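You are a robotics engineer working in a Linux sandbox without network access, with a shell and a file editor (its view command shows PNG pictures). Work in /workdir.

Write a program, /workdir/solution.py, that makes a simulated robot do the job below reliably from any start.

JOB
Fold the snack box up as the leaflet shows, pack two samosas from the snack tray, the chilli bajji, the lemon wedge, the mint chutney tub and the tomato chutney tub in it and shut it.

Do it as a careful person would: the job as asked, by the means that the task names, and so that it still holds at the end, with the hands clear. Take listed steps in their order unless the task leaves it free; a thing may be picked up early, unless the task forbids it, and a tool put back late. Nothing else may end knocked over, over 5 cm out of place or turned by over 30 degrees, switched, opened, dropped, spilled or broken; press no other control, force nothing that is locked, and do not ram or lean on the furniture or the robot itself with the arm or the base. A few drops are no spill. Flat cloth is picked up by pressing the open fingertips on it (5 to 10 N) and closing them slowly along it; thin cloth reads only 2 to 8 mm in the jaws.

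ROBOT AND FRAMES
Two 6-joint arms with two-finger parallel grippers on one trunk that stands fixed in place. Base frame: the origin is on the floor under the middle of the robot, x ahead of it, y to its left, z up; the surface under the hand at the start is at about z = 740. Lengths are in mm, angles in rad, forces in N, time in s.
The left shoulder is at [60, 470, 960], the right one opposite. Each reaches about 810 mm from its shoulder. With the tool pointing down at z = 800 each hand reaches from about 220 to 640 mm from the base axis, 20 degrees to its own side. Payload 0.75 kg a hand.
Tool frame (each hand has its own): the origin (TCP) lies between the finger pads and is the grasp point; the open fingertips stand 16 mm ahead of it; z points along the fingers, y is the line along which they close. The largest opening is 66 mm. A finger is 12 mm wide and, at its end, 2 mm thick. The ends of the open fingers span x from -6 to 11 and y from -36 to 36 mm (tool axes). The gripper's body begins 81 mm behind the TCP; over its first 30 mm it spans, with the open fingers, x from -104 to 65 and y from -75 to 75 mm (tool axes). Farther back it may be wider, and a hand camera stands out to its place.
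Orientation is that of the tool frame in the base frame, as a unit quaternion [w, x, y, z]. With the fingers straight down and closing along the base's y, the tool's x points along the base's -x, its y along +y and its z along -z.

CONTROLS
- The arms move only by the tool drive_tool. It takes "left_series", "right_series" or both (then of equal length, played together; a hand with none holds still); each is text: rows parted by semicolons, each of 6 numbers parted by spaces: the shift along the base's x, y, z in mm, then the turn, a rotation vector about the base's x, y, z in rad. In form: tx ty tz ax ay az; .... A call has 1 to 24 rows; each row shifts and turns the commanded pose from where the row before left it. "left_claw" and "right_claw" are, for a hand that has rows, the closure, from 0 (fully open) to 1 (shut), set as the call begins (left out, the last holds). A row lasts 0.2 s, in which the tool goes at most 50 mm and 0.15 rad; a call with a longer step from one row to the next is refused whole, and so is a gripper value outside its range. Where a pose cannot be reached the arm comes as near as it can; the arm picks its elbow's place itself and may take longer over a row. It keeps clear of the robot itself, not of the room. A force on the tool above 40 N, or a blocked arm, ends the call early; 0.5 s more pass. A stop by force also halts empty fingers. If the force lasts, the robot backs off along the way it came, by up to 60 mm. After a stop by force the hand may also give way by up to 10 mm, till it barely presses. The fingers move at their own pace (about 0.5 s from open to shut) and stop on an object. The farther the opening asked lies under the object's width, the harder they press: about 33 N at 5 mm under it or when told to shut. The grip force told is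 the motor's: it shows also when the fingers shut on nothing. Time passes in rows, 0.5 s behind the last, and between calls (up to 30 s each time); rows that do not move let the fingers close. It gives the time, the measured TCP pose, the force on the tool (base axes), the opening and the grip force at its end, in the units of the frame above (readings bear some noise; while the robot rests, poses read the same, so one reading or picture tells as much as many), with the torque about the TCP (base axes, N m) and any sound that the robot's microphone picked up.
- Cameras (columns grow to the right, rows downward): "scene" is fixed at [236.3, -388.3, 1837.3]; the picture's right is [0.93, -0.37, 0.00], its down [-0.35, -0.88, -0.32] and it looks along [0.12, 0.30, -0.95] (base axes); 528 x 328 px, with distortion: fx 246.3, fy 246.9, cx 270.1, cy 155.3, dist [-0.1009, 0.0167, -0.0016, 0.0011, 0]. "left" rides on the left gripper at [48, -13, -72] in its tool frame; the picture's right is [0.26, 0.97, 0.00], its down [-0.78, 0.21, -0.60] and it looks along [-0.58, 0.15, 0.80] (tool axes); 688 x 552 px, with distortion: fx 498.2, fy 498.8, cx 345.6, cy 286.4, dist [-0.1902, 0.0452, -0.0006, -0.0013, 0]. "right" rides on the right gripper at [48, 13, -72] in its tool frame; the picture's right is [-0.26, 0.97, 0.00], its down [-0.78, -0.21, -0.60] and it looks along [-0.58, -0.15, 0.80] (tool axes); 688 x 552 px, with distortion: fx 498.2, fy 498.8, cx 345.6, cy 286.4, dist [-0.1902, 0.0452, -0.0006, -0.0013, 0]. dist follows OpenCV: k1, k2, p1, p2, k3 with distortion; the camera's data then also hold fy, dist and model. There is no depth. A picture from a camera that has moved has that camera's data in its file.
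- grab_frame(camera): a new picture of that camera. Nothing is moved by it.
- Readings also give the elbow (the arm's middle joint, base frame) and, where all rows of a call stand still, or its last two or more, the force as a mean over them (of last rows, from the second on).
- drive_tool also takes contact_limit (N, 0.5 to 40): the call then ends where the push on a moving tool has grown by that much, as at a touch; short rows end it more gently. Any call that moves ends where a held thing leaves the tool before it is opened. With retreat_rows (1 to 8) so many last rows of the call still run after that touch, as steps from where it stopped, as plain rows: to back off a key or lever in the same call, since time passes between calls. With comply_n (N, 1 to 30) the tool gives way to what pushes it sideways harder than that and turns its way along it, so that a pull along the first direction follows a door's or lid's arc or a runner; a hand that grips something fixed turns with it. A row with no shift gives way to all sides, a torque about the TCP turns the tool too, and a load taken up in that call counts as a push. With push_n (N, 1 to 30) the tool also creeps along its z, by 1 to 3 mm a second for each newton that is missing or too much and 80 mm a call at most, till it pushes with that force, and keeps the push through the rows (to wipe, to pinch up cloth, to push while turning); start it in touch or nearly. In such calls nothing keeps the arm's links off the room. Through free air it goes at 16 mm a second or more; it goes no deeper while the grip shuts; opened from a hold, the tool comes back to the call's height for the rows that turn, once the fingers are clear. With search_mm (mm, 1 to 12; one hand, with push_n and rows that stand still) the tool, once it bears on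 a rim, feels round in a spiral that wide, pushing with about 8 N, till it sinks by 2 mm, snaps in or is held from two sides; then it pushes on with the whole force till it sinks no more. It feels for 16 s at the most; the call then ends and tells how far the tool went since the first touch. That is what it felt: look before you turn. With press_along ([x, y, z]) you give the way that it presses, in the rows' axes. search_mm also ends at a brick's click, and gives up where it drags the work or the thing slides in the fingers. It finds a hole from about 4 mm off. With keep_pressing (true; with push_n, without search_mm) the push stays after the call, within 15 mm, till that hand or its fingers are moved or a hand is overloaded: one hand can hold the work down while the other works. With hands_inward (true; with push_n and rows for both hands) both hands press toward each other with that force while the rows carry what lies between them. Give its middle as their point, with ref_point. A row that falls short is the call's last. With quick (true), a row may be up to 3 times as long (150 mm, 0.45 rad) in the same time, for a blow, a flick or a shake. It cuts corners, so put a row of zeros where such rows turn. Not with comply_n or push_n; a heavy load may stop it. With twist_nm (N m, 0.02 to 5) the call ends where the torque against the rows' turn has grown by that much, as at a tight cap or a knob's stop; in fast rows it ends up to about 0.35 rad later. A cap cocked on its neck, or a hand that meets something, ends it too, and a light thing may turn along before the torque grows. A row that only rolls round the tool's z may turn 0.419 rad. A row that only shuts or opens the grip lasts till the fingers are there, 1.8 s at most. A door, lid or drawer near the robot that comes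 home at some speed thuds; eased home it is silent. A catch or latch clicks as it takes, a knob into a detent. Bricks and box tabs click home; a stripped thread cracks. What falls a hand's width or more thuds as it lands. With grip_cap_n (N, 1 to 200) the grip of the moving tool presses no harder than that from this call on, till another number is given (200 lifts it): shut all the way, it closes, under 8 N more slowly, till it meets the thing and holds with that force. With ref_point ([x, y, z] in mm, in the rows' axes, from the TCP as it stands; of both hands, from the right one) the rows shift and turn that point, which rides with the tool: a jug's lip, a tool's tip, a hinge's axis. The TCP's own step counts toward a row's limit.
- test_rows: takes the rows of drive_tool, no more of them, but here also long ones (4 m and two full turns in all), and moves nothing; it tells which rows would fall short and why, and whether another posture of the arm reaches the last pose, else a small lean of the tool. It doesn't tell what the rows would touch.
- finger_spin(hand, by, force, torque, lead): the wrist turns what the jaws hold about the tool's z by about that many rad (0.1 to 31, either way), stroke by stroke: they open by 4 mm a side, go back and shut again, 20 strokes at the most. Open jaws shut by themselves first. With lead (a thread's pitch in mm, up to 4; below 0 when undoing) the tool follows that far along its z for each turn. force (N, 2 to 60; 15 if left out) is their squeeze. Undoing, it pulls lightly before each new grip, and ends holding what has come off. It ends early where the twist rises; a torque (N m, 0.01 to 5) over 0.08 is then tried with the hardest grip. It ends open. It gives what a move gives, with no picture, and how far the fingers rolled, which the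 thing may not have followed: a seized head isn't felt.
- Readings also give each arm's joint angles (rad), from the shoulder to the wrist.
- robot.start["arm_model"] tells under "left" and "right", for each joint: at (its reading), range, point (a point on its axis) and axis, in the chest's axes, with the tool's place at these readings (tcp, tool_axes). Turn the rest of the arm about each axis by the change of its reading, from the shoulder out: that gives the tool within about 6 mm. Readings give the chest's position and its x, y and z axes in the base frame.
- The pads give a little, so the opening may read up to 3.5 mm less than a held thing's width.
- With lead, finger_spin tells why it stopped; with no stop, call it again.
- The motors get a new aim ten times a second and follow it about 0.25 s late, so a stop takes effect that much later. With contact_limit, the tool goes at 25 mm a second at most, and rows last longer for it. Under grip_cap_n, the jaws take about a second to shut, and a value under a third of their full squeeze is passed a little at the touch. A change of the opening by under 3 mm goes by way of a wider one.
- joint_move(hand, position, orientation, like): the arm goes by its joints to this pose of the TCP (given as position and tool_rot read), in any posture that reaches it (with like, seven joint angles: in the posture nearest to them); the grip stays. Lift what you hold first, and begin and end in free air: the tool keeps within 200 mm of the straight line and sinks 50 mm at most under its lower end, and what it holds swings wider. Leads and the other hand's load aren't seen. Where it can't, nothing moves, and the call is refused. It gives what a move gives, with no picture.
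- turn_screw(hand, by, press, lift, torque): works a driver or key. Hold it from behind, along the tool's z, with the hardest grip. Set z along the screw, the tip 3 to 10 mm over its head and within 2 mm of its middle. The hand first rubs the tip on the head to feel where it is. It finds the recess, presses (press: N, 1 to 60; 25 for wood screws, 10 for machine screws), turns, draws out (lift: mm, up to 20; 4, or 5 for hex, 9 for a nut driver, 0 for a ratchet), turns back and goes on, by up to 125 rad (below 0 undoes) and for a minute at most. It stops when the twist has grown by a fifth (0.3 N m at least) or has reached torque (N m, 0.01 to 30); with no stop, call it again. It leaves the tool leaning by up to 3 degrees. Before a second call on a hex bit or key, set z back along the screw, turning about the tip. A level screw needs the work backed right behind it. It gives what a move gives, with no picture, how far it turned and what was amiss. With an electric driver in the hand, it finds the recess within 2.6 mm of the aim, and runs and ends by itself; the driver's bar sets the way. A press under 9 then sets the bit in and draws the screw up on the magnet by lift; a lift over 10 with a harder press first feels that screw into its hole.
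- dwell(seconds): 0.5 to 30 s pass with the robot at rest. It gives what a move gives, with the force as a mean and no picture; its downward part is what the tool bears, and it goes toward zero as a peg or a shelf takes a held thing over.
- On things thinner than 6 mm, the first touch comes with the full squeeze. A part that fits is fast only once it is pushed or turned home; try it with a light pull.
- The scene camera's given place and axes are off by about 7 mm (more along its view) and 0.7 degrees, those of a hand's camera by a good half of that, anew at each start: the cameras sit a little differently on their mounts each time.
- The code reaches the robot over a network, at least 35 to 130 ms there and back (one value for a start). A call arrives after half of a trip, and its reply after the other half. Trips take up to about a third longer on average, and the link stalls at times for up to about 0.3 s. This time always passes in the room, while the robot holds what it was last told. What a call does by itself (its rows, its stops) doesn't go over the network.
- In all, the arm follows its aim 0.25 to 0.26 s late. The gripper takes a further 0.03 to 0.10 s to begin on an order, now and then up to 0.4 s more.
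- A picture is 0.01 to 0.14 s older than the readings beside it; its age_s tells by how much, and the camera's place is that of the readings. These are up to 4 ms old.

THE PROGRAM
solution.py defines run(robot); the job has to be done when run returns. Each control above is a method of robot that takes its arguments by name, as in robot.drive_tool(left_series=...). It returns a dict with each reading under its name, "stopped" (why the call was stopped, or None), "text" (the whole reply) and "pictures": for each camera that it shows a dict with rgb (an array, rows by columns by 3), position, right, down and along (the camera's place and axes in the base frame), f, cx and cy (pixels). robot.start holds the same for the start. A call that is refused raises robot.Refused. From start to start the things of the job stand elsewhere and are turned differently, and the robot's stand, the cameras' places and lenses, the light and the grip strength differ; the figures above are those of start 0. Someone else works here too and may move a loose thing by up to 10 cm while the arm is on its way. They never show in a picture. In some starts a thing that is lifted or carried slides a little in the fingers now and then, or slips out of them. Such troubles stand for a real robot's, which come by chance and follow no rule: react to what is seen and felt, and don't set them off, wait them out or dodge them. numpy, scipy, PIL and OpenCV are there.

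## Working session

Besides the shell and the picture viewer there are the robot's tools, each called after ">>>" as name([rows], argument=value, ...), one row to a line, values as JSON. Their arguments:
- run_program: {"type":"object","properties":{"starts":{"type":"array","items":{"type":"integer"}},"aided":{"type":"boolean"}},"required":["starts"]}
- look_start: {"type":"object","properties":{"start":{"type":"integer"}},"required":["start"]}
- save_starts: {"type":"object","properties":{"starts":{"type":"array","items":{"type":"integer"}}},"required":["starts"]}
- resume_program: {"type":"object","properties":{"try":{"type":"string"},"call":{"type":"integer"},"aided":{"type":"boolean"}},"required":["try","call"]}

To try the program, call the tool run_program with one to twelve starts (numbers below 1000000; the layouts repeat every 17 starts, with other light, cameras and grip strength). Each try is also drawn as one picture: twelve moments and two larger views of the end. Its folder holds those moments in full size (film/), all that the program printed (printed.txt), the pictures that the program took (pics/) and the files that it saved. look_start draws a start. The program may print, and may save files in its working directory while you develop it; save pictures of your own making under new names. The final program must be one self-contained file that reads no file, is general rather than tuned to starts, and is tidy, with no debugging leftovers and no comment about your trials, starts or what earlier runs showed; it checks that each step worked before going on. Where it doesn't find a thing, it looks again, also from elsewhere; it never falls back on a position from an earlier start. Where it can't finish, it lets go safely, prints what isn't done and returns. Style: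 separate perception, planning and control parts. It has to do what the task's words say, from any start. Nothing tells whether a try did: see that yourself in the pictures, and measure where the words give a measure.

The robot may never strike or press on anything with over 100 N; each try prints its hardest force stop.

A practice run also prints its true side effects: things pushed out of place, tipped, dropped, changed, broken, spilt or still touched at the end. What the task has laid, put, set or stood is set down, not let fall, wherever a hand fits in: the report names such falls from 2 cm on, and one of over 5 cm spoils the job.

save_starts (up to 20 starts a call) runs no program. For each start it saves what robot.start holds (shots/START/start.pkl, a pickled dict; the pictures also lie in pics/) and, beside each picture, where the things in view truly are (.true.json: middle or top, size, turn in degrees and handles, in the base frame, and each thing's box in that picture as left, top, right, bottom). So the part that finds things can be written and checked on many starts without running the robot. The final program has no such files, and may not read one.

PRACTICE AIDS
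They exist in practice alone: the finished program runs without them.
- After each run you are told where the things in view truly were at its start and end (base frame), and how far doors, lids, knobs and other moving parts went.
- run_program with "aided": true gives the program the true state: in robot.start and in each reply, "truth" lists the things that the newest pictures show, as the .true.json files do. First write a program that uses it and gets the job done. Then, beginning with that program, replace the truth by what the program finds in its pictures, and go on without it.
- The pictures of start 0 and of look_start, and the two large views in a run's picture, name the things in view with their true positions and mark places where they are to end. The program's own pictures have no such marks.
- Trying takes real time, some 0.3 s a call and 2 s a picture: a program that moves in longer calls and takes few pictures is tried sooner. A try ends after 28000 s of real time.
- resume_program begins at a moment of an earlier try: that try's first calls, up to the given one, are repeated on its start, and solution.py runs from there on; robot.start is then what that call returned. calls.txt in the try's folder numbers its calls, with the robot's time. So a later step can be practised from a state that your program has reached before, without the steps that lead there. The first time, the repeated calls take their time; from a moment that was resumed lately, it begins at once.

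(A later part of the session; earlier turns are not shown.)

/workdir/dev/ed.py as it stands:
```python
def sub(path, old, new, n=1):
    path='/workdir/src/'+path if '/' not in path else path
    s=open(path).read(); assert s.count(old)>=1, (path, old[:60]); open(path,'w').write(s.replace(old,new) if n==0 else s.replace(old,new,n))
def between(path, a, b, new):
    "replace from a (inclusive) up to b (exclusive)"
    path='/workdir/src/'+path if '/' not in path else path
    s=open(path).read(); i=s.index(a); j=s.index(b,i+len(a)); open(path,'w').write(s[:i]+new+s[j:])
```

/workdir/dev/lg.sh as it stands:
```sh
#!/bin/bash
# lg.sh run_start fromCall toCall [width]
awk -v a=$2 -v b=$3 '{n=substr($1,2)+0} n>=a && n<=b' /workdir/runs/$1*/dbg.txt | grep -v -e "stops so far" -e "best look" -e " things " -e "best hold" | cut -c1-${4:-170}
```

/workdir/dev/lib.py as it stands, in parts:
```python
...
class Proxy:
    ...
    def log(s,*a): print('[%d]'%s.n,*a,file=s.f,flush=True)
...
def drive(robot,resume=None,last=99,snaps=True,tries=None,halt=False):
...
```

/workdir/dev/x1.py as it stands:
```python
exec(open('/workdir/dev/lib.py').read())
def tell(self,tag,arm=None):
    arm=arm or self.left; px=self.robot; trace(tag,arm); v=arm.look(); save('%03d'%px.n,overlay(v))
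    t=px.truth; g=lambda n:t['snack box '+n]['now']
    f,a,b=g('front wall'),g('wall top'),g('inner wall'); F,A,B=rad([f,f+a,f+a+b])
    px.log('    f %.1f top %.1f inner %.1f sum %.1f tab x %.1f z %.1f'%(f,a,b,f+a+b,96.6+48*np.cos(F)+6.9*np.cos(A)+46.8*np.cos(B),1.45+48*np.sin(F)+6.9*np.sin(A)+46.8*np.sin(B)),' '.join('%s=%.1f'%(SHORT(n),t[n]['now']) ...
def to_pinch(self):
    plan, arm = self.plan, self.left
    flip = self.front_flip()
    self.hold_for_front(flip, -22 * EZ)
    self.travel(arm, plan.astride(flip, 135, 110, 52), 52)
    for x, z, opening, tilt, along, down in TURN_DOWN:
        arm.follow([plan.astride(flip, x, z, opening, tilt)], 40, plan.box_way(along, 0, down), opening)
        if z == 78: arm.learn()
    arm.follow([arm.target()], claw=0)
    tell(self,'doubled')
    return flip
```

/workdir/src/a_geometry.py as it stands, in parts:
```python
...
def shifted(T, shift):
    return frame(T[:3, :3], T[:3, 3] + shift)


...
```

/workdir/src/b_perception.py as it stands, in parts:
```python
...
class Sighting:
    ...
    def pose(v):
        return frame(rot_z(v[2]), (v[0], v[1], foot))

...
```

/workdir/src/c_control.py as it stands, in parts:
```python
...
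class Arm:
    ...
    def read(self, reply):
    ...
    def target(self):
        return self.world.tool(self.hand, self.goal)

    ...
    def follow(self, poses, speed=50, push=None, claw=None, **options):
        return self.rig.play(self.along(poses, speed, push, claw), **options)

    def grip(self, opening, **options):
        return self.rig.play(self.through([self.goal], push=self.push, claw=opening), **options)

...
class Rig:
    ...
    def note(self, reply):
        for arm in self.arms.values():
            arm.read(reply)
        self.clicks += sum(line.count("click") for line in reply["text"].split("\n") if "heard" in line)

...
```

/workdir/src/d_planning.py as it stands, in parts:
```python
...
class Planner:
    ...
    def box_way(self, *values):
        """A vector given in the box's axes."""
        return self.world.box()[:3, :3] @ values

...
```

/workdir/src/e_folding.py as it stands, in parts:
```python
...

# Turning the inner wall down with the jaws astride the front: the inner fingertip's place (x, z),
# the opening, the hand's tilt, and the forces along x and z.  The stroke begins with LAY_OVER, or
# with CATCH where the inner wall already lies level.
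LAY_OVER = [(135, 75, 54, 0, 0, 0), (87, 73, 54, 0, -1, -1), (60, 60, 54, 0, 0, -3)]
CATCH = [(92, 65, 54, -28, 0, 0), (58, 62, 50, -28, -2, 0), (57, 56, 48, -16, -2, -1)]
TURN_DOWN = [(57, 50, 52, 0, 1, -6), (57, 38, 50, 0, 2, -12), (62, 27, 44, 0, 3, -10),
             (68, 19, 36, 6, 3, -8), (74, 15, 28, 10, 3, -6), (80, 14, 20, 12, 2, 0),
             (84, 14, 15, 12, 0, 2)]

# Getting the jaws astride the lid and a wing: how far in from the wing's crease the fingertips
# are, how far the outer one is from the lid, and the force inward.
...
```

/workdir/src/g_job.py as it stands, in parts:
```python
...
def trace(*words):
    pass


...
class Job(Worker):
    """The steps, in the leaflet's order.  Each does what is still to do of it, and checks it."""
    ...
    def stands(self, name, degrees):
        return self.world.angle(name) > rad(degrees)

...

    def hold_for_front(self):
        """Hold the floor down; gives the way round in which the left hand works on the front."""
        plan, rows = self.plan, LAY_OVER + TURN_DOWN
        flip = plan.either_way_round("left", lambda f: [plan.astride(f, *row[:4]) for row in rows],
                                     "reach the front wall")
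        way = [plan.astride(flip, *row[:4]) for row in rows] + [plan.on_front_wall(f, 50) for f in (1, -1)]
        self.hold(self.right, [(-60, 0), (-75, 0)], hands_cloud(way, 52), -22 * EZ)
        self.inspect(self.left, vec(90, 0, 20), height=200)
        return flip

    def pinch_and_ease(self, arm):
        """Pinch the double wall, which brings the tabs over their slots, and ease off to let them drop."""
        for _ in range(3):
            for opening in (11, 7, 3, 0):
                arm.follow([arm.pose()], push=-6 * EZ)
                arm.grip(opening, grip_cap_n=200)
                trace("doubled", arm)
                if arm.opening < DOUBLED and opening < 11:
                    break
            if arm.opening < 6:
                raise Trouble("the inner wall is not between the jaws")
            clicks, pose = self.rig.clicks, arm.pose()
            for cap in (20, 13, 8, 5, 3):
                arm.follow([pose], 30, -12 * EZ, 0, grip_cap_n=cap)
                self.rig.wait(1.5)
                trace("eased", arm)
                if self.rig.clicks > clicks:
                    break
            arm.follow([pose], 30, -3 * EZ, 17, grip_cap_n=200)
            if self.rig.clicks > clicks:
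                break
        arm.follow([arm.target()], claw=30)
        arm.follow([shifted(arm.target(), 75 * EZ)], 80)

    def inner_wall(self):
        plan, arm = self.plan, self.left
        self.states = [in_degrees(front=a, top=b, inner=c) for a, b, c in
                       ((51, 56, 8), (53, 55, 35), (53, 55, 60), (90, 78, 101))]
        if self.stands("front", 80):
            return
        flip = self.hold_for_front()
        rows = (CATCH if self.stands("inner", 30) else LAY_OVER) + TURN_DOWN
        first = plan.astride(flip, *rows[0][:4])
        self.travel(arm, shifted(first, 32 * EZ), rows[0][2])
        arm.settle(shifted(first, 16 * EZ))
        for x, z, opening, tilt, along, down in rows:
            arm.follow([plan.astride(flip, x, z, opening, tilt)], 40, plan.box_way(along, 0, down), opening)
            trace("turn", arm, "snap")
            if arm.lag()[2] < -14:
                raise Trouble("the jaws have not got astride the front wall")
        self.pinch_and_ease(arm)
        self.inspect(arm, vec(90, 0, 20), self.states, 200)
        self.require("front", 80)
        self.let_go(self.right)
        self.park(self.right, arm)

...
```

>>> resume_program(try="052_start2", call=161, aided=true)

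```text
start 2: the program ran to its end; ended at 678 s after 126 calls; force stops 0; side effects: none; picture: runs/056_start2/film.png
truly, at the start (base frame, mm): snack box middle [424.0, -28.0, 741.0], turned 170.0 degrees; samosa middle [589.0, 349.0, 762.0], turned -73.0 degrees; snack box inside top [423.0, -29.0, 743.0], turned 170.0 degrees; samosa middle [558.0, 410.0, 762.0], turned -133.0 degrees; chilli bajji middle [684.0, 313.0, 756.0], turned -43.0 degrees; lemon wedge middle [648.0, 268.0, 755.0], turned -33.0 degrees; mint chutney tub middle [380.0, -489.0, 755.0], turned -46.0 degrees; tomato chutney tub middle [504.0, -466.0, 755.0], turned -18.0 degrees; snack box right back ear middle [284.0, -125.0, 741.0], turned to 0.0 degrees (shut 90.0, open 0.0); snack box back wall middle [403.0, -147.0, 741.0], turned to -0.0 degrees (shut 90.0, open 0.0); snack box right side middle [305.0, -7.0, 741.0], turned to 0.0 degrees (shut 90.0, open 0.0); snack box right lid wing middle [273.0, -244.0, 741.0], turned to 0.0 degrees (shut 90.0, open 0.0); snack box lid middle [383.0, -260.0, 741.0], turned to 0.0 degrees (shut 90.0, open 0.0); snack box left back ear middle [521.0, -167.0, 741.0], turned to 0.0 degrees (shut 90.0, open 0.0); snack box left side middle [542.0, -49.0, 741.0], turned to 0.0 degrees (shut 90.0, open 0.0); snack box right front ear middle [326.0, 114.0, 741.0], turned to -0.0 degrees (shut 90.0, open 0.0)
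truly, at the end (base frame, mm): snack box middle [391.0, -15.0, 741.0], turned 177.0 degrees; samosa middle [589.0, 349.0, 762.0], turned -73.0 degrees; snack box inside top [391.0, -17.0, 743.0], turned 177.0 degrees; samosa middle [558.0, 410.0, 762.0], turned -133.0 degrees; chilli bajji middle [684.0, 313.0, 756.0], turned -43.0 degrees; lemon wedge middle [648.0, 268.0, 755.0], turned -33.0 degrees; mint chutney tub middle [380.0, -489.0, 755.0], turned -46.0 degrees; tomato chutney tub middle [504.0, -466.0, 755.0], turned -18.0 degrees; snack box lid flap middle [375.0, -362.0, 742.0], turned to 0.2 degrees (shut 90.0, open 0.0); snack box lid middle [380.0, -251.0, 741.0], turned to 0.0 degrees (shut 90.0, open 0.0); snack box right lid wing middle [269.0, -249.0, 742.0], turned to 0.3 degrees (shut 90.0, open 0.0); snack box left lid wing middle [491.0, -259.0, 742.0], turned to 1.1 degrees (shut 90.0, open 0.0); snack box right back ear middle [284.0, -130.0, 765.0], turned to -6.9 degrees (shut 90.0, open 0.0); snack box back wall middle [385.0, -135.0, 741.0], turned to -0.0 degrees (shut 90.0, open 0.0); snack box wall top middle [397.0, 111.0, 782.0], turned to 54.4 degrees (shut 90.0, open 0.0); snack box left back ear middle [485.0, -140.0, 765.0], turned to -0.7 degrees (shut 90.0, open 0.0)
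truly, parts that move: snack box right back ear turns from 90 (shut) to 0 (open) degrees: 0 at the start, -7 to 0 on the way, -6.9 at the end; snack box back wall turns from 90 (shut) to 0 (open) degrees: -0 at the start, -0 to 0.7 on the way, -0 at the end; snack box right side turns from 90 (shut) to 0 (open) degrees: 0 at the start, 0 to 90 on the way, 85.2 at the end; snack box right lid wing turns from 90 (shut) to 0 (open) degrees: 0 at the start, 0 to 0.3 on the way, 0.3 at the end; snack box lid turns from 90 (shut) to 0 (open) degrees: 0 at the start, -0.3 to 0 on the way, 0 at the end; snack box left back ear turns from 90 (shut) to 0 (open) degrees: 0 at the start, -0.8 to 0 on the way, -0.7 at the end; snack box left side turns from 90 (shut) to 0 (open) degrees: 0 at the start, 0 to 91.8 on the way, 84 at the end; snack box right front ear turns from 90 (shut) to 0 (open) degrees: -0 at the start, -0 to 89.6 on the way, 87.9 at the end
```

```bash
cd /workdir; dev/lg.sh 056_start2 160 330 150
```

```text
[161] ==== STEP 6 turn the inner wall down wall 0 cpu 1
[161] best reach the front wall room 39 cost 0.00
[163] hold r [-60.  -1.   6.] lag [-0.3  0.6 -2.5] ex [  1.  -0. -21.] w 0.0 sq 26
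[165] look l 83/86 at 399 23 87 err -0.2 2.0 0.3 f=55 top=56 inner=6 side+=83 fear+=91 bear+=-6 side-=80 fear-=90 | inner=12 top=56 Rbear=-7 Rside=85 
[168] turn l [162.  -0.  75.] lag [-0.   0.1 -0.3] ex [-1. -1. -1.] w 54.0 sq 0
[169] snap | 
[170] turn l [114.   2.  72.] lag [ 0.4 -1.8  0.7] ex [-1. -0. -0.] w 54.1 sq 0
[171] snap | top=63 f=64
[172] turn l [88.  2. 59.] lag [-0.8 -2.   1.1] ex [-1. -1. -3.] w 53.7 sq 0
[173] snap | top=73 inner=14 f=83
[174] turn l [85.  2. 49.] lag [-2.3 -1.7  0.5] ex [-0. -1. -7.] w 52.5 sq 0
[175] snap | top=83 inner=19 Rside=88 Lside=88
[176] turn l [86.  2. 38.] lag [-3.7 -1.6 -0.3] ex [  1.  -0. -12.] w 50.2 sq 0
[177] snap | top=85 inner=36 f=84 Rside=90 Lside=92
[178] turn l [88.  2. 25.] lag [-4.  -1.9  1.9] ex [  1.  -1. -10.] w 45.1 sq 1
[179] snap | top=97 f=88 inner=48 Lside=90
[180] turn l [87.  2. 20.] lag [-1.6 -2.2  0.9] ex [ 3. -0. -7.] w 36.0 sq 1
[181] snap | inner=60
[182] turn l [85.  2. 20.] lag [ 3.2 -2.4 -2.3] ex [ 4. -0. -7.] w 28.8 sq 2
[183] snap | inner=62
[184] turn l [83.  3. 20.] lag [ 7.1 -2.6 -4.3] ex [ 3. -1. -3.] w 23.1 sq 20
[185] snap | inner=70 f=90 top=89
[186] turn l [85.  2. 23.] lag [ 6.8 -2.2 -7.3] ex [ 1. -1. -3.] w 17.6 sq 19
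[187] snap | inner=93 top=75
[191] look l 84/91 at 399 26 87 err 3.3 2.1 0.3 f=51 top=53 inner=58 | inner=46 top=57 Rside=85 Lside=83 f=51
[191] TROUBLE the front stands at only 51 degrees
[201] look l 170/174 at 399 26 87 err 1.6 2.0 0.2 f=55 | Lfear=86
[204] look r 124/138 at 399 24 87 err 0.3 1.8 0.2 top=58 | 
[205] best reach the front wall room 39 cost 0.00
[207] hold r [-59.   1.   6.] lag [-0.6 -0.7 -2.6] ex [ -0.   0. -22.] w 0.0 sq 25
[209] look l 82/87 at 400 24 87 err -0.8 2.6 0.2  | 
[211]    ! left hand out of reach, approached as far as the arm can: row 2 (row 2: joint 6 at its end (1 is at the shoulder); short by 7.0 mm and 0.01
[211] TROUBLE an arm was held up (out of reach)
[223] look l 169/174 at 390 2 87 err 1.1 3.0 0.0 f=53 top=52 | f=50 Rfear=88
[226] look r 129/140 at 390 2 87 err 0.6 2.6 0.1 top=60 inner=61 | 
[227] best reach the front wall room 34 cost 0.00
[229] hold r [-60.   0.   7.] lag [-0.1 -0.3 -2.8] ex [  1.  -1. -22.] w 0.0 sq 25
[231] look l 81/86 at 390 2 87 err 0.7 2.6 0.1  | 
[235]    ! left hand out of reach, approached as far as the arm can: row 1 (row 1: joint 6 at its end (1 is at the shoulder); short by 6.0 mm and 0.03
[235] TROUBLE an arm was held up (out of reach)
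[247] look l 177/181 at 379 -19 87 err -0.9 2.8 0.2 top=51 inner=55 | 
[250] look r 129/141 at 380 -18 87 err -0.2 2.1 0.3 top=59 inner=61 | 
[251] best reach the front wall room 30 cost 0.00
[253] hold r [-59.  -0.   6.] lag [-0.8  0.1 -2.4] ex [ -2.   1. -21.] w 0.0 sq 26
[255] look l 84/100 at 380 -18 87 err -0.1 3.2 0.2  | 
[258] turn l [115.  -0.  53.] lag [ 0.4  0.2 -0.3] ex [-2. -1. -0.] w 53.5 sq 0
[259] snap | 
[260] turn l [81. -0. 49.] lag [-0.5  0.3  0.8] ex [-2. -0. -1.] w 49.9 sq 1
[261] snap | top=55 f=74
[262] turn l [79.  1. 49.] lag [ 1.6 -0.7 -0.1] ex [-0.  1. -1.] w 48.0 sq 0
[263] snap | f=77 Lfear=90
[264] turn l [81.  1. 51.] lag [ 2.5 -0.9 -1. ] ex [ 4.  1. -5.] w 52.5 sq 2
[265] snap | inner=54 f=75 Lfear=87
[266] turn l [81.  1. 37.] lag [ 0.6 -1.2  1.4] ex [  3.   1. -10.] w 50.4 sq 2
[267] snap | inner=76 top=51 f=79 Rfear=89 Lfear=89
[268] turn l [80.  1. 32.] lag [ 3.7 -1.4 -5.4] ex [  3.  -1. -14.] w 43.8 sq 3
[269] snap | inner=89 top=43 f=82
[270] turn l [92.  3. 15.] lag [-6.2 -2.6  6.1] ex [ 3.  1. -2.] w 36.5 sq 0
[271] snap | f=89 inner=88 top=80
[272] turn l [88.  3. 15.] lag [-0.7 -2.8  2.2] ex [ 3. -0. -4.] w 28.3 sq 1
[273] snap | inner=89
[274]    ! stopped in row 3 (left hand): the held thing left the tool; the commanded pose is now the measured one
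[276] turn l [90. -5. 28.] lag [ -0.    4.9 -12.1] ex [ 1. -0. -8.] w 20.8 sq 0
[277] snap | top=71 inner=104
[278] turn l [86. -5. 33.] lag [  5.3   5.2 -16.9] ex [  0.  -1. -10.] w 15.6 sq 0
[279] snap | 
[279] TROUBLE the jaws have not got astride the front wall
[287] GAVE UP the jaws have not got astride the front wall
```

```bash
cd /workdir; cat > /tmp/e.py <<'E'
exec(open('dev/ed.py').read())
between('e_folding.py','# Turning the inner wall down with the jaws','# Getting the jaws astride the lid','''# Turning the inner wall down with the jaws astride the front: the inner fingertip's place (x, z),
# the opening, the hand's tilt, and the forces along x and z.  CATCH does the same for an inner
# wall that has sprung back level.
TURN_DOWN = [(135, 75, 54, 0, 0, 0), (87, 73, 54, 0, -1, -1), (60, 60, 54, 0, 0, -3),
             (57, 50, 52, 0, 1, -6), (57, 38, 50, 0, 2, -12), (62, 27, 44, 0, 3, -10),
             (68, 19, 36, 6, 3, -8), (75, 15, 28, 10, 3, -6)]
CATCH = [(92, 65, 54, -28, 0, 0), (52, 62, 50, -28, -6, 0), (55, 48, 44, -12, -5, -2),
         (58, 32, 41, 0, -1, -6), (66, 19, 34, 6, 2, -7), (74, 15, 28, 10, 3, -6)]

''')
sub('g_job.py','''    def hold_for_front(self):
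        """Hold the floor down; gives the way round in which the left hand works on the front."""
        plan, rows = self.plan, LAY_OVER + TURN_DOWN
''','''    def hold_for_front(self, rows):
        """Hold the floor down; gives the way round in which the left hand works on the front."""
        plan = self.plan
''')
sub('g_job.py','''        flip = self.hold_for_front()
        rows = (CATCH if self.stands("inner", 30) else LAY_OVER) + TURN_DOWN
''','''        rows = CATCH if self.stands("inner", 30) else TURN_DOWN
        flip = self.hold_for_front(rows)
''')
sub('g_job.py','flip = self.hold_for_front()','flip = self.hold_for_front(TURN_DOWN)')
sub('g_job.py','''            for opening in (11, 7, 3, 0):
                arm.follow([arm.pose()], push=-6 * EZ)
''','''            for opening in (20, 15, 11, 7, 3, 0):
                arm.follow([arm.pose()], push=-5 * EZ * (opening < 15))
''')
E
python3 /tmp/e.py; grep -n "out of reach" -r runs/056_start2/calls.txt | head -2 | cut -c1-400; sed -n 209,213p runs/056_start2/calls.txt | cut -c1-300
cat > solution.py <<'E'
exec(open('/workdir/dev/x1.py').read())
def jm(self,arm,shift=0*EZ):
    T=arm.aim=shifted(arm.aim,shift); x,y,z,w=Rotation.from_matrix(T[:3,:3]).as_quat(); b=arm.tip(); t=self.robot.last['t']
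    try: r=self.robot.joint_move(hand=arm.hand,position=T[:3,3].tolist(),orientation=[w,x,y,z],like=np.insert(arm.q,2,0).tolist()); self.rig.note(r); self.robot.log('jm',arm.hand,arm.tip()-b,r['t']-t,r['stopped'])
    except self.robot.Refused as e: self.robot.log('refused',e)
    trace('after',self.left); trace('after',self.right)
_h=Job.hold_for_front; _p=Job.pinch_and_ease; N=[0]
def hf(self,rows):
    f=_h(self,rows)
    if N[0]==0:
        jm(self,self.left); self.left.follow([self.left.target()]); trace('still',self.left); jm(self,self.left,5*EZ); jm(self,self.left,-5*EZ); jm(self,self.right); self.right.follow([self.right.target()],push=-22*EZ); trace('still',self.right)
    self.world.x[:2]+=self.plan.box_way(OFF,0,0)[:2]; return f
def pe(self,arm):
    N[0]+=1
    if N[0]>1: return _p(self,arm)
    arm.grip(20);arm.grip(15);jm(self,arm); arm.follow([arm.target()], claw=40); arm.follow([shifted(arm.target(), 75 * EZ)], 80)
Job.hold_for_front=hf; OFF=3; Job.pinch_and_ease=pe
def run(robot): drive(robot, resume=('052_start2',6), snaps=True, last=7, tries=3)
E
```

```text
209 515.5 s grab_frame
210 519.6 s drive_tool
211 520.6 s drive_tool
212 521.5 s drive_tool
213 522.3 s drive_tool
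```

>>> resume_program(try="052_start2", call=161, aided=true)

```text
start 2: the program ran to its end; ended at 704 s after 152 calls; force stops 0; side effects: none; picture: runs/057_start2/film.png
truly, at the start (base frame, mm): snack box middle [424.0, -28.0, 741.0], turned 170.0 degrees; samosa middle [589.0, 349.0, 762.0], turned -73.0 degrees; snack box inside top [423.0, -29.0, 743.0], turned 170.0 degrees; samosa middle [558.0, 410.0, 762.0], turned -133.0 degrees; chilli bajji middle [684.0, 313.0, 756.0], turned -43.0 degrees; lemon wedge middle [648.0, 268.0, 755.0], turned -33.0 degrees; mint chutney tub middle [380.0, -489.0, 755.0], turned -46.0 degrees; tomato chutney tub middle [504.0, -466.0, 755.0], turned -18.0 degrees; snack box right back ear middle [284.0, -125.0, 741.0], turned to 0.0 degrees (shut 90.0, open 0.0); snack box back wall middle [403.0, -147.0, 741.0], turned to -0.0 degrees (shut 90.0, open 0.0); snack box right side middle [305.0, -7.0, 741.0], turned to 0.0 degrees (shut 90.0, open 0.0); snack box right lid wing middle [273.0, -244.0, 741.0], turned to 0.0 degrees (shut 90.0, open 0.0); snack box lid middle [383.0, -260.0, 741.0], turned to 0.0 degrees (shut 90.0, open 0.0); snack box left back ear middle [521.0, -167.0, 741.0], turned to 0.0 degrees (shut 90.0, open 0.0); snack box left side middle [542.0, -49.0, 741.0], turned to 0.0 degrees (shut 90.0, open 0.0); snack box right front ear middle [326.0, 114.0, 741.0], turned to -0.0 degrees (shut 90.0, open 0.0)
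truly, at the end (base frame, mm): snack box middle [412.0, 28.0, 742.0], turned 177.0 degrees; samosa middle [589.0, 349.0, 762.0], turned -73.0 degrees; snack box inside top [411.0, 26.0, 743.0], turned 177.0 degrees; samosa middle [558.0, 410.0, 762.0], turned -133.0 degrees; chilli bajji middle [684.0, 313.0, 756.0], turned -43.0 degrees; lemon wedge middle [648.0, 268.0, 755.0], turned -33.0 degrees; mint chutney tub middle [380.0, -489.0, 755.0], turned -46.0 degrees; tomato chutney tub middle [504.0, -466.0, 755.0], turned -18.0 degrees; snack box lid flap middle [392.0, -319.0, 742.0], turned to 0.2 degrees (shut 90.0, open 0.0); snack box right lid wing middle [287.0, -205.0, 742.0], turned to 0.3 degrees (shut 90.0, open 0.0); snack box lid middle [398.0, -208.0, 741.0], turned to 0.0 degrees (shut 90.0, open 0.0); snack box left lid wing middle [508.0, -218.0, 742.0], turned to 1.0 degrees (shut 90.0, open 0.0); snack box wall top middle [417.0, 121.0, 789.0], turned to 91.3 degrees (shut 90.0, open 0.0); snack box front wall middle [417.0, 124.0, 766.0], turned to 89.4 degrees (shut 90.0, open 0.0); snack box inner wall middle [417.0, 117.0, 766.0], turned to 87.8 degrees (shut 90.0, open 0.0); snack box right back ear middle [305.0, -87.0, 765.0], turned to -6.9 degrees (shut 90.0, open 0.0)
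truly, parts that move: snack box right back ear turns from 90 (shut) to 0 (open) degrees: 0 at the start, -7 to 0 on the way, -6.9 at the end; snack box back wall turns from 90 (shut) to 0 (open) degrees: -0 at the start, -0 to 0.4 on the way, -0 at the end; snack box right side turns from 90 (shut) to 0 (open) degrees: 0 at the start, 0 to 90 on the way, 89.3 at the end; snack box right lid wing turns from 90 (shut) to 0 (open) degrees: 0 at the start, 0 to 0.3 on the way, 0.3 at the end; snack box lid turns from 90 (shut) to 0 (open) degrees: 0 at the start, -0.2 to 0 on the way, 0 at the end; snack box left back ear turns from 90 (shut) to 0 (open) degrees: 0 at the start, -0.8 to 0 on the way, -0.6 at the end; snack box left side turns from 90 (shut) to 0 (open) degrees: 0 at the start, 0 to 91.9 on the way, 89.3 at the end; snack box right front ear turns from 90 (shut) to 0 (open) degrees: -0 at the start, -0 to 104.9 on the way, 89.6 at the end
```

```bash
cd /workdir; dev/lg.sh 057_start2 160 330 150
```

```text
[161] ==== STEP 6 turn the inner wall down wall 0 cpu 0
[161] best reach the front wall room 40 cost 0.00
[163] hold r [-59.  -1.   6.] lag [-1.   1.1 -2.6] ex [ -1.   1. -21.] w 0.0 sq 26
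[165] look l 86/87 at 399 22 87 err 0.5 2.5 0.4 f=54 top=57 inner=7 side+=83 fear+=91 bear+=-6 side-=80 fear-=90 | inner=12 top=56 Rbear=-7 Rside=85 L
[166] jm left [ 0.1 -0.5 -0.2] 1.0 None
[166] after l [151.   4. 128.] lag [ 0.4 -0.5  0.5] ex [-0. -1. -0.] w 65.9 sq 0
[166] after r [-59.  -1.   6.] lag [-0.9  1.1 -2.6] ex [ -2.   1. -21.] w 0.0 sq 26
[167] still l [150.   4. 128.] lag [ 0.5 -0.3  0.3] ex [-0. -1. -0.] w 65.9 sq 0
[168] jm left [ 0.2 -0.3  2.5] 0.8000000000000114 None
[168] after l [150.   4. 130.] lag [ 0.8 -0.2 -2.2] ex [-2. -3. -4.] w 65.9 sq 0
[168] after r [-59.  -1.   6.] lag [-0.9  1.  -2.6] ex [ -2.   1. -21.] w 0.0 sq 26
[169] jm left [ 1.7 -1.4 -0.3] 0.8000000000000114 None
[169] after l [149.   2. 130.] lag [ 2.1  1.6 -1.9] ex [-0. -1. -2.] w 65.9 sq 0
[169] after r [-59.  -1.   6.] lag [-0.9  1.  -2.6] ex [ -2.   1. -21.] w 0.0 sq 26
[170] jm right [0. 0. 0.] 0.8999999999999773 None
[170] after l [149.   2. 130.] lag [ 2.2  1.7 -1.9] ex [-0. -1. -2.] w 65.9 sq 0
[170] after r [-59.  -1.   6.] lag [-0.9  1.  -2.6] ex [ -2.   1. -21.] w 0.0 sq 26
[171] still r [-59.  -1.   6.] lag [-0.9  1.  -2.6] ex [ -2.   1. -21.] w 0.0 sq 26
[176] turn l [162.   1.  76.] lag [-0.1 -0.7 -0.8] ex [-0. -1. -1.] w 54.3 sq 0
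[177] snap | 
[178] turn l [113.   2.  73.] lag [ 1.3 -2.  -0.2] ex [-0. -0. -1.] w 54.0 sq 0
[179] snap | top=62 f=64
[180] turn l [89.  2. 60.] lag [-1.5 -1.9  0.4] ex [-1. -1. -3.] w 54.0 sq 0
[181] snap | top=74 inner=15 f=81
[182] turn l [85.  2. 50.] lag [-1.7 -1.8 -0.3] ex [ 0. -1. -7.] w 52.4 sq 0
[183] snap | top=82 inner=20 Rside=88 Lside=88
[184] turn l [85.  2. 38.] lag [-3.4 -1.7 -0.2] ex [  1.  -1. -13.] w 50.9 sq 2
[185] snap | inner=41 f=83 Lside=92 Rside=90
[186] turn l [87.  2. 24.] lag [-3.3 -2.4  2.9] ex [ 3. -0. -8.] w 44.4 sq 2
[187] snap | top=95 f=88 inner=51 Lside=90
[188] turn l [88.  2. 20.] lag [-1.9 -1.8  1.2] ex [ 4.  0. -6.] w 36.5 sq 1
[189] snap | inner=60 top=97
[190] turn l [85.  2. 20.] lag [ 4.2 -2.3 -2.2] ex [ 5.  0. -7.] w 28.3 sq 2
[191] snap | inner=62
[194] jm left [ 0.   0.1 -0. ] 0.8000000000000114 None
[194] after l [84.  2. 20.] lag [ 4.5 -1.8 -2.7] ex [ 3. -1. -9.] w 17.7 sq 18
[194] after r [-62.  -1.   6.] lag [-0.8  0.8 -2.5] ex [ -1.   1. -21.] w 0.0 sq 25
[198] look l 84/88 at 399 25 87 err 3.1 2.8 0.4 f=58 top=59 inner=37 lid=2 | inner=46 top=57 Rside=85 Lside=83 f=52
[198] TROUBLE the front stands at only 58 degrees
[208] look l 168/174 at 399 25 87 err 1.7 2.4 0.1 f=56 top=52 inner=57 | Lfear=87
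[211] look r 128/141 at 399 23 87 err 0.1 2.3 0.2 top=59 inner=61 | 
[212] best reach the front wall room 39 cost 0.00
[214] hold r [-61.   0.   6.] lag [ 0.7 -0.2 -2.6] ex [  3.  -2. -23.] w 0.0 sq 26
[216] look l 82/87 at 399 23 87 err 0.1 2.5 0.2  | 
[219] turn l [115.   0.  53.] lag [ 0.3 -0.3 -1. ] ex [ 1.  1. -1.] w 53.8 sq 0
[220] snap | Rfear=88
[221] turn l [68.  2. 62.] lag [  5.9  -2.5 -11.7] ex [ -9.  -4. -10.] w 50.1 sq 2
[222] snap | top=52 inner=44 f=91 Rfear=101 Lfear=97
[223] turn l [67.  2. 55.] lag [  9.3  -1.6 -11.2] ex [ -5.  -3. -12.] w 44.0 sq 1
[224] snap | Lfear=100 Rfear=105
[225] turn l [68.  2. 50.] lag [ 10.6  -1.5 -17.9] ex [ -1.  -3. -21.] w 41.7 sq 0
[226] snap | inner=45 Lfear=99 Rfear=102
[226] TROUBLE the jaws have not got astride the front wall
[236] look l 174/178 at 400 24 87 err -0.1 2.7 -0.0 top=57 inner=35 | top=55 f=52 Rfear=89 Lfear=88
[239] look r 131/144 at 400 24 87 err 0.3 2.0 0.0 f=54 inner=58 | 
[240] best reach the front wall room 39 cost 0.00
[242] hold r [-60.   1.   6.] lag [ 0.3 -0.6 -2.5] ex [  2.  -1. -23.] w 0.2 sq 25
[244] look l 80/86 at 400 24 87 err 0.3 2.0 0.0  | 
[248] turn l [115.   1.  53.] lag [ 0.6 -0.8 -0.3] ex [ 1.  0. -1.] w 53.5 sq 0
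[249] snap | 
[250] turn l [69.  3. 53.] lag [ 4.7 -3.5 -2.4] ex [-4.  0. -1.] w 50.2 sq 3
[251] snap | top=52 f=91 Rfear=98 Lfear=96
[252] turn l [70.  3. 45.] lag [ 6.7 -2.8 -1.9] ex [-1.  2. -1.] w 44.7 sq 1
[253] snap | Rfear=95
[254] turn l [76.  3. 31.] lag [ 2.8 -3.1  0.9] ex [ 1.  1. -4.] w 40.4 sq 1
[255] snap | inner=67 top=63 f=87 Rfear=89 Lfear=89
[256] turn l [85.  3. 17.] lag [-2.2 -2.5  3.4] ex [ 2.  0. -4.] w 33.9 sq 1
[257] snap | inner=80 f=88 top=80
[258] turn l [87.  3. 17.] lag [ 0.7 -2.6  0.9] ex [ 4.  0. -4.] w 28.4 sq 2
[259] snap | inner=83 top=82
[261] doubled l [82.  1. 22.] lag [ 4.9  1.5 -5.1] ex [ 1.  0. -3.] w 34.1 sq 1
[263] doubled l [84.  1. 23.] lag [-1.4  0.4 -1.3] ex [-1. -1. -2.] w 17.5 sq 17
[265] doubled l [86.  1. 23.] lag [-2.4  0.1 -0. ] ex [-1. -0. -5.] w 12.7 sq 13
[267] doubled l [87.  1. 23.] lag [-1.2  0.  -0.3] ex [ 0.  0. -5.] w 10.2 sq 20
[269] eased l [87.  1. 23.] lag [0.1 0.1 0.2] ex [  1.   0. -11.] w 9.8 sq 20
[271] eased l [87.  1. 23.] lag [0.  0.1 0.2] ex [  1.   1. -10.] w 9.8 sq 19
[273] eased l [87.  1. 23.] lag [0.  0.1 0.2] ex [  1.   1. -10.] w 9.8 sq 20
[275] eased l [87.  1. 23.] lag [0.  0.1 0.2] ex [  1.   1. -10.] w 9.8 sq 19
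[277] eased l [87.  1. 23.] lag [ 0.  -0.   0.2] ex [  1.   1. -10.] w 9.8 sq 20
[280] doubled l [89.  1. 23.] lag [-0.4  1.  -1.8] ex [ 0.  0. -1.] w 20.3 sq 0
[282] doubled l [88.  1. 24.] lag [ 0.9 -0.  -1.4] ex [ 0.  0. -1.] w 15.7 sq 2
[284] doubled l [87.  3. 21.] lag [ 0.9 -1.8  3.2] ex [ 1.  1. -2.] w 12.5 sq 8
[286] doubled l [87.  3. 21.] lag [-0.4  0.2  0. ] ex [-0.  0. -5.] w 9.7 sq 20
[288] eased l [87.  3. 21.] lag [-0.   0.   0.1] ex [  0.  -0. -12.] w 9.7 sq 19
[290] eased l [87.  3. 21.] lag [0.  0.1 0.4] ex [  1.   1. -11.] w 10.0 sq 14
[292] eased l [87.  3. 20.] lag [-0.1 -0.2  1. ] ex [  1.   1. -10.] w 10.3 sq 8
[294] eased l [87.  3. 20.] lag [-0.1 -0.   1.3] ex [ 1.  1. -9.] w 10.3 sq 7
[296]    ! heard: click, click
[296] eased l [88.  3. 18.] lag [-0.2 -0.1  3.1] ex [ 2.  2. -8.] w 10.2 sq 4
[301] look l 72/98 at 402 20 86 err -2.8 0.6 -0.8 f=89 top=78 inner=101 wing-=2 | top=79 Rside=89 Lside=89 f=90 inner=100
[305] ==== STEP 7 press the inner wall's tabs home wall 478 cpu 8
[305] best press on the front wall room 40 cost 0.00
[309] latch l [90.  1. 51.] lag [-1.  -0.6  0.1] ex [ -0.  -0. -27.] w 0.0 sq 24
[310] snap | top=91 inner=88
[313] ==== END wall 511 cpu 8
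```

```bash
cd /workdir; sed -n 256,280p runs/057_start2/calls.txt | tr '\n' ';'; cat runs/057_start2/printed.txt | head; grep -n "^\[26[01]\]" runs/057_start2/dbg.txt
```

```text
256 600.1 s drive_tool;257 600.2 s grab_frame;258 601.3 s drive_tool;259 601.4 s grab_frame;260 603.2 s drive_tool;261 604.9 s drive_tool;262 605.7 s drive_tool;263 607.2 s drive_tool;264 608.8 s drive_tool;265 610.3 s drive_tool;266 611.1 s drive_tool;267 612.7 s drive_tool;268 613.9 s drive_tool;269 616.0 s dwell;270 616.8 s drive_tool;271 618.9 s dwell;272 619.7 s drive_tool;273 621.8 s dwell;274 622.6 s drive_tool;275 624.9 s dwell;276 625.7 s drive_tool;277 627.8 s dwell;278 629.2 s drive_tool;279 630.9 s drive_tool;280 632.2 s drive_tool;82:[261] doubled l [82.  1. 22.] lag [ 4.9  1.5 -5.1] ex [ 1.  0. -3.] w 34.1 sq 1
```

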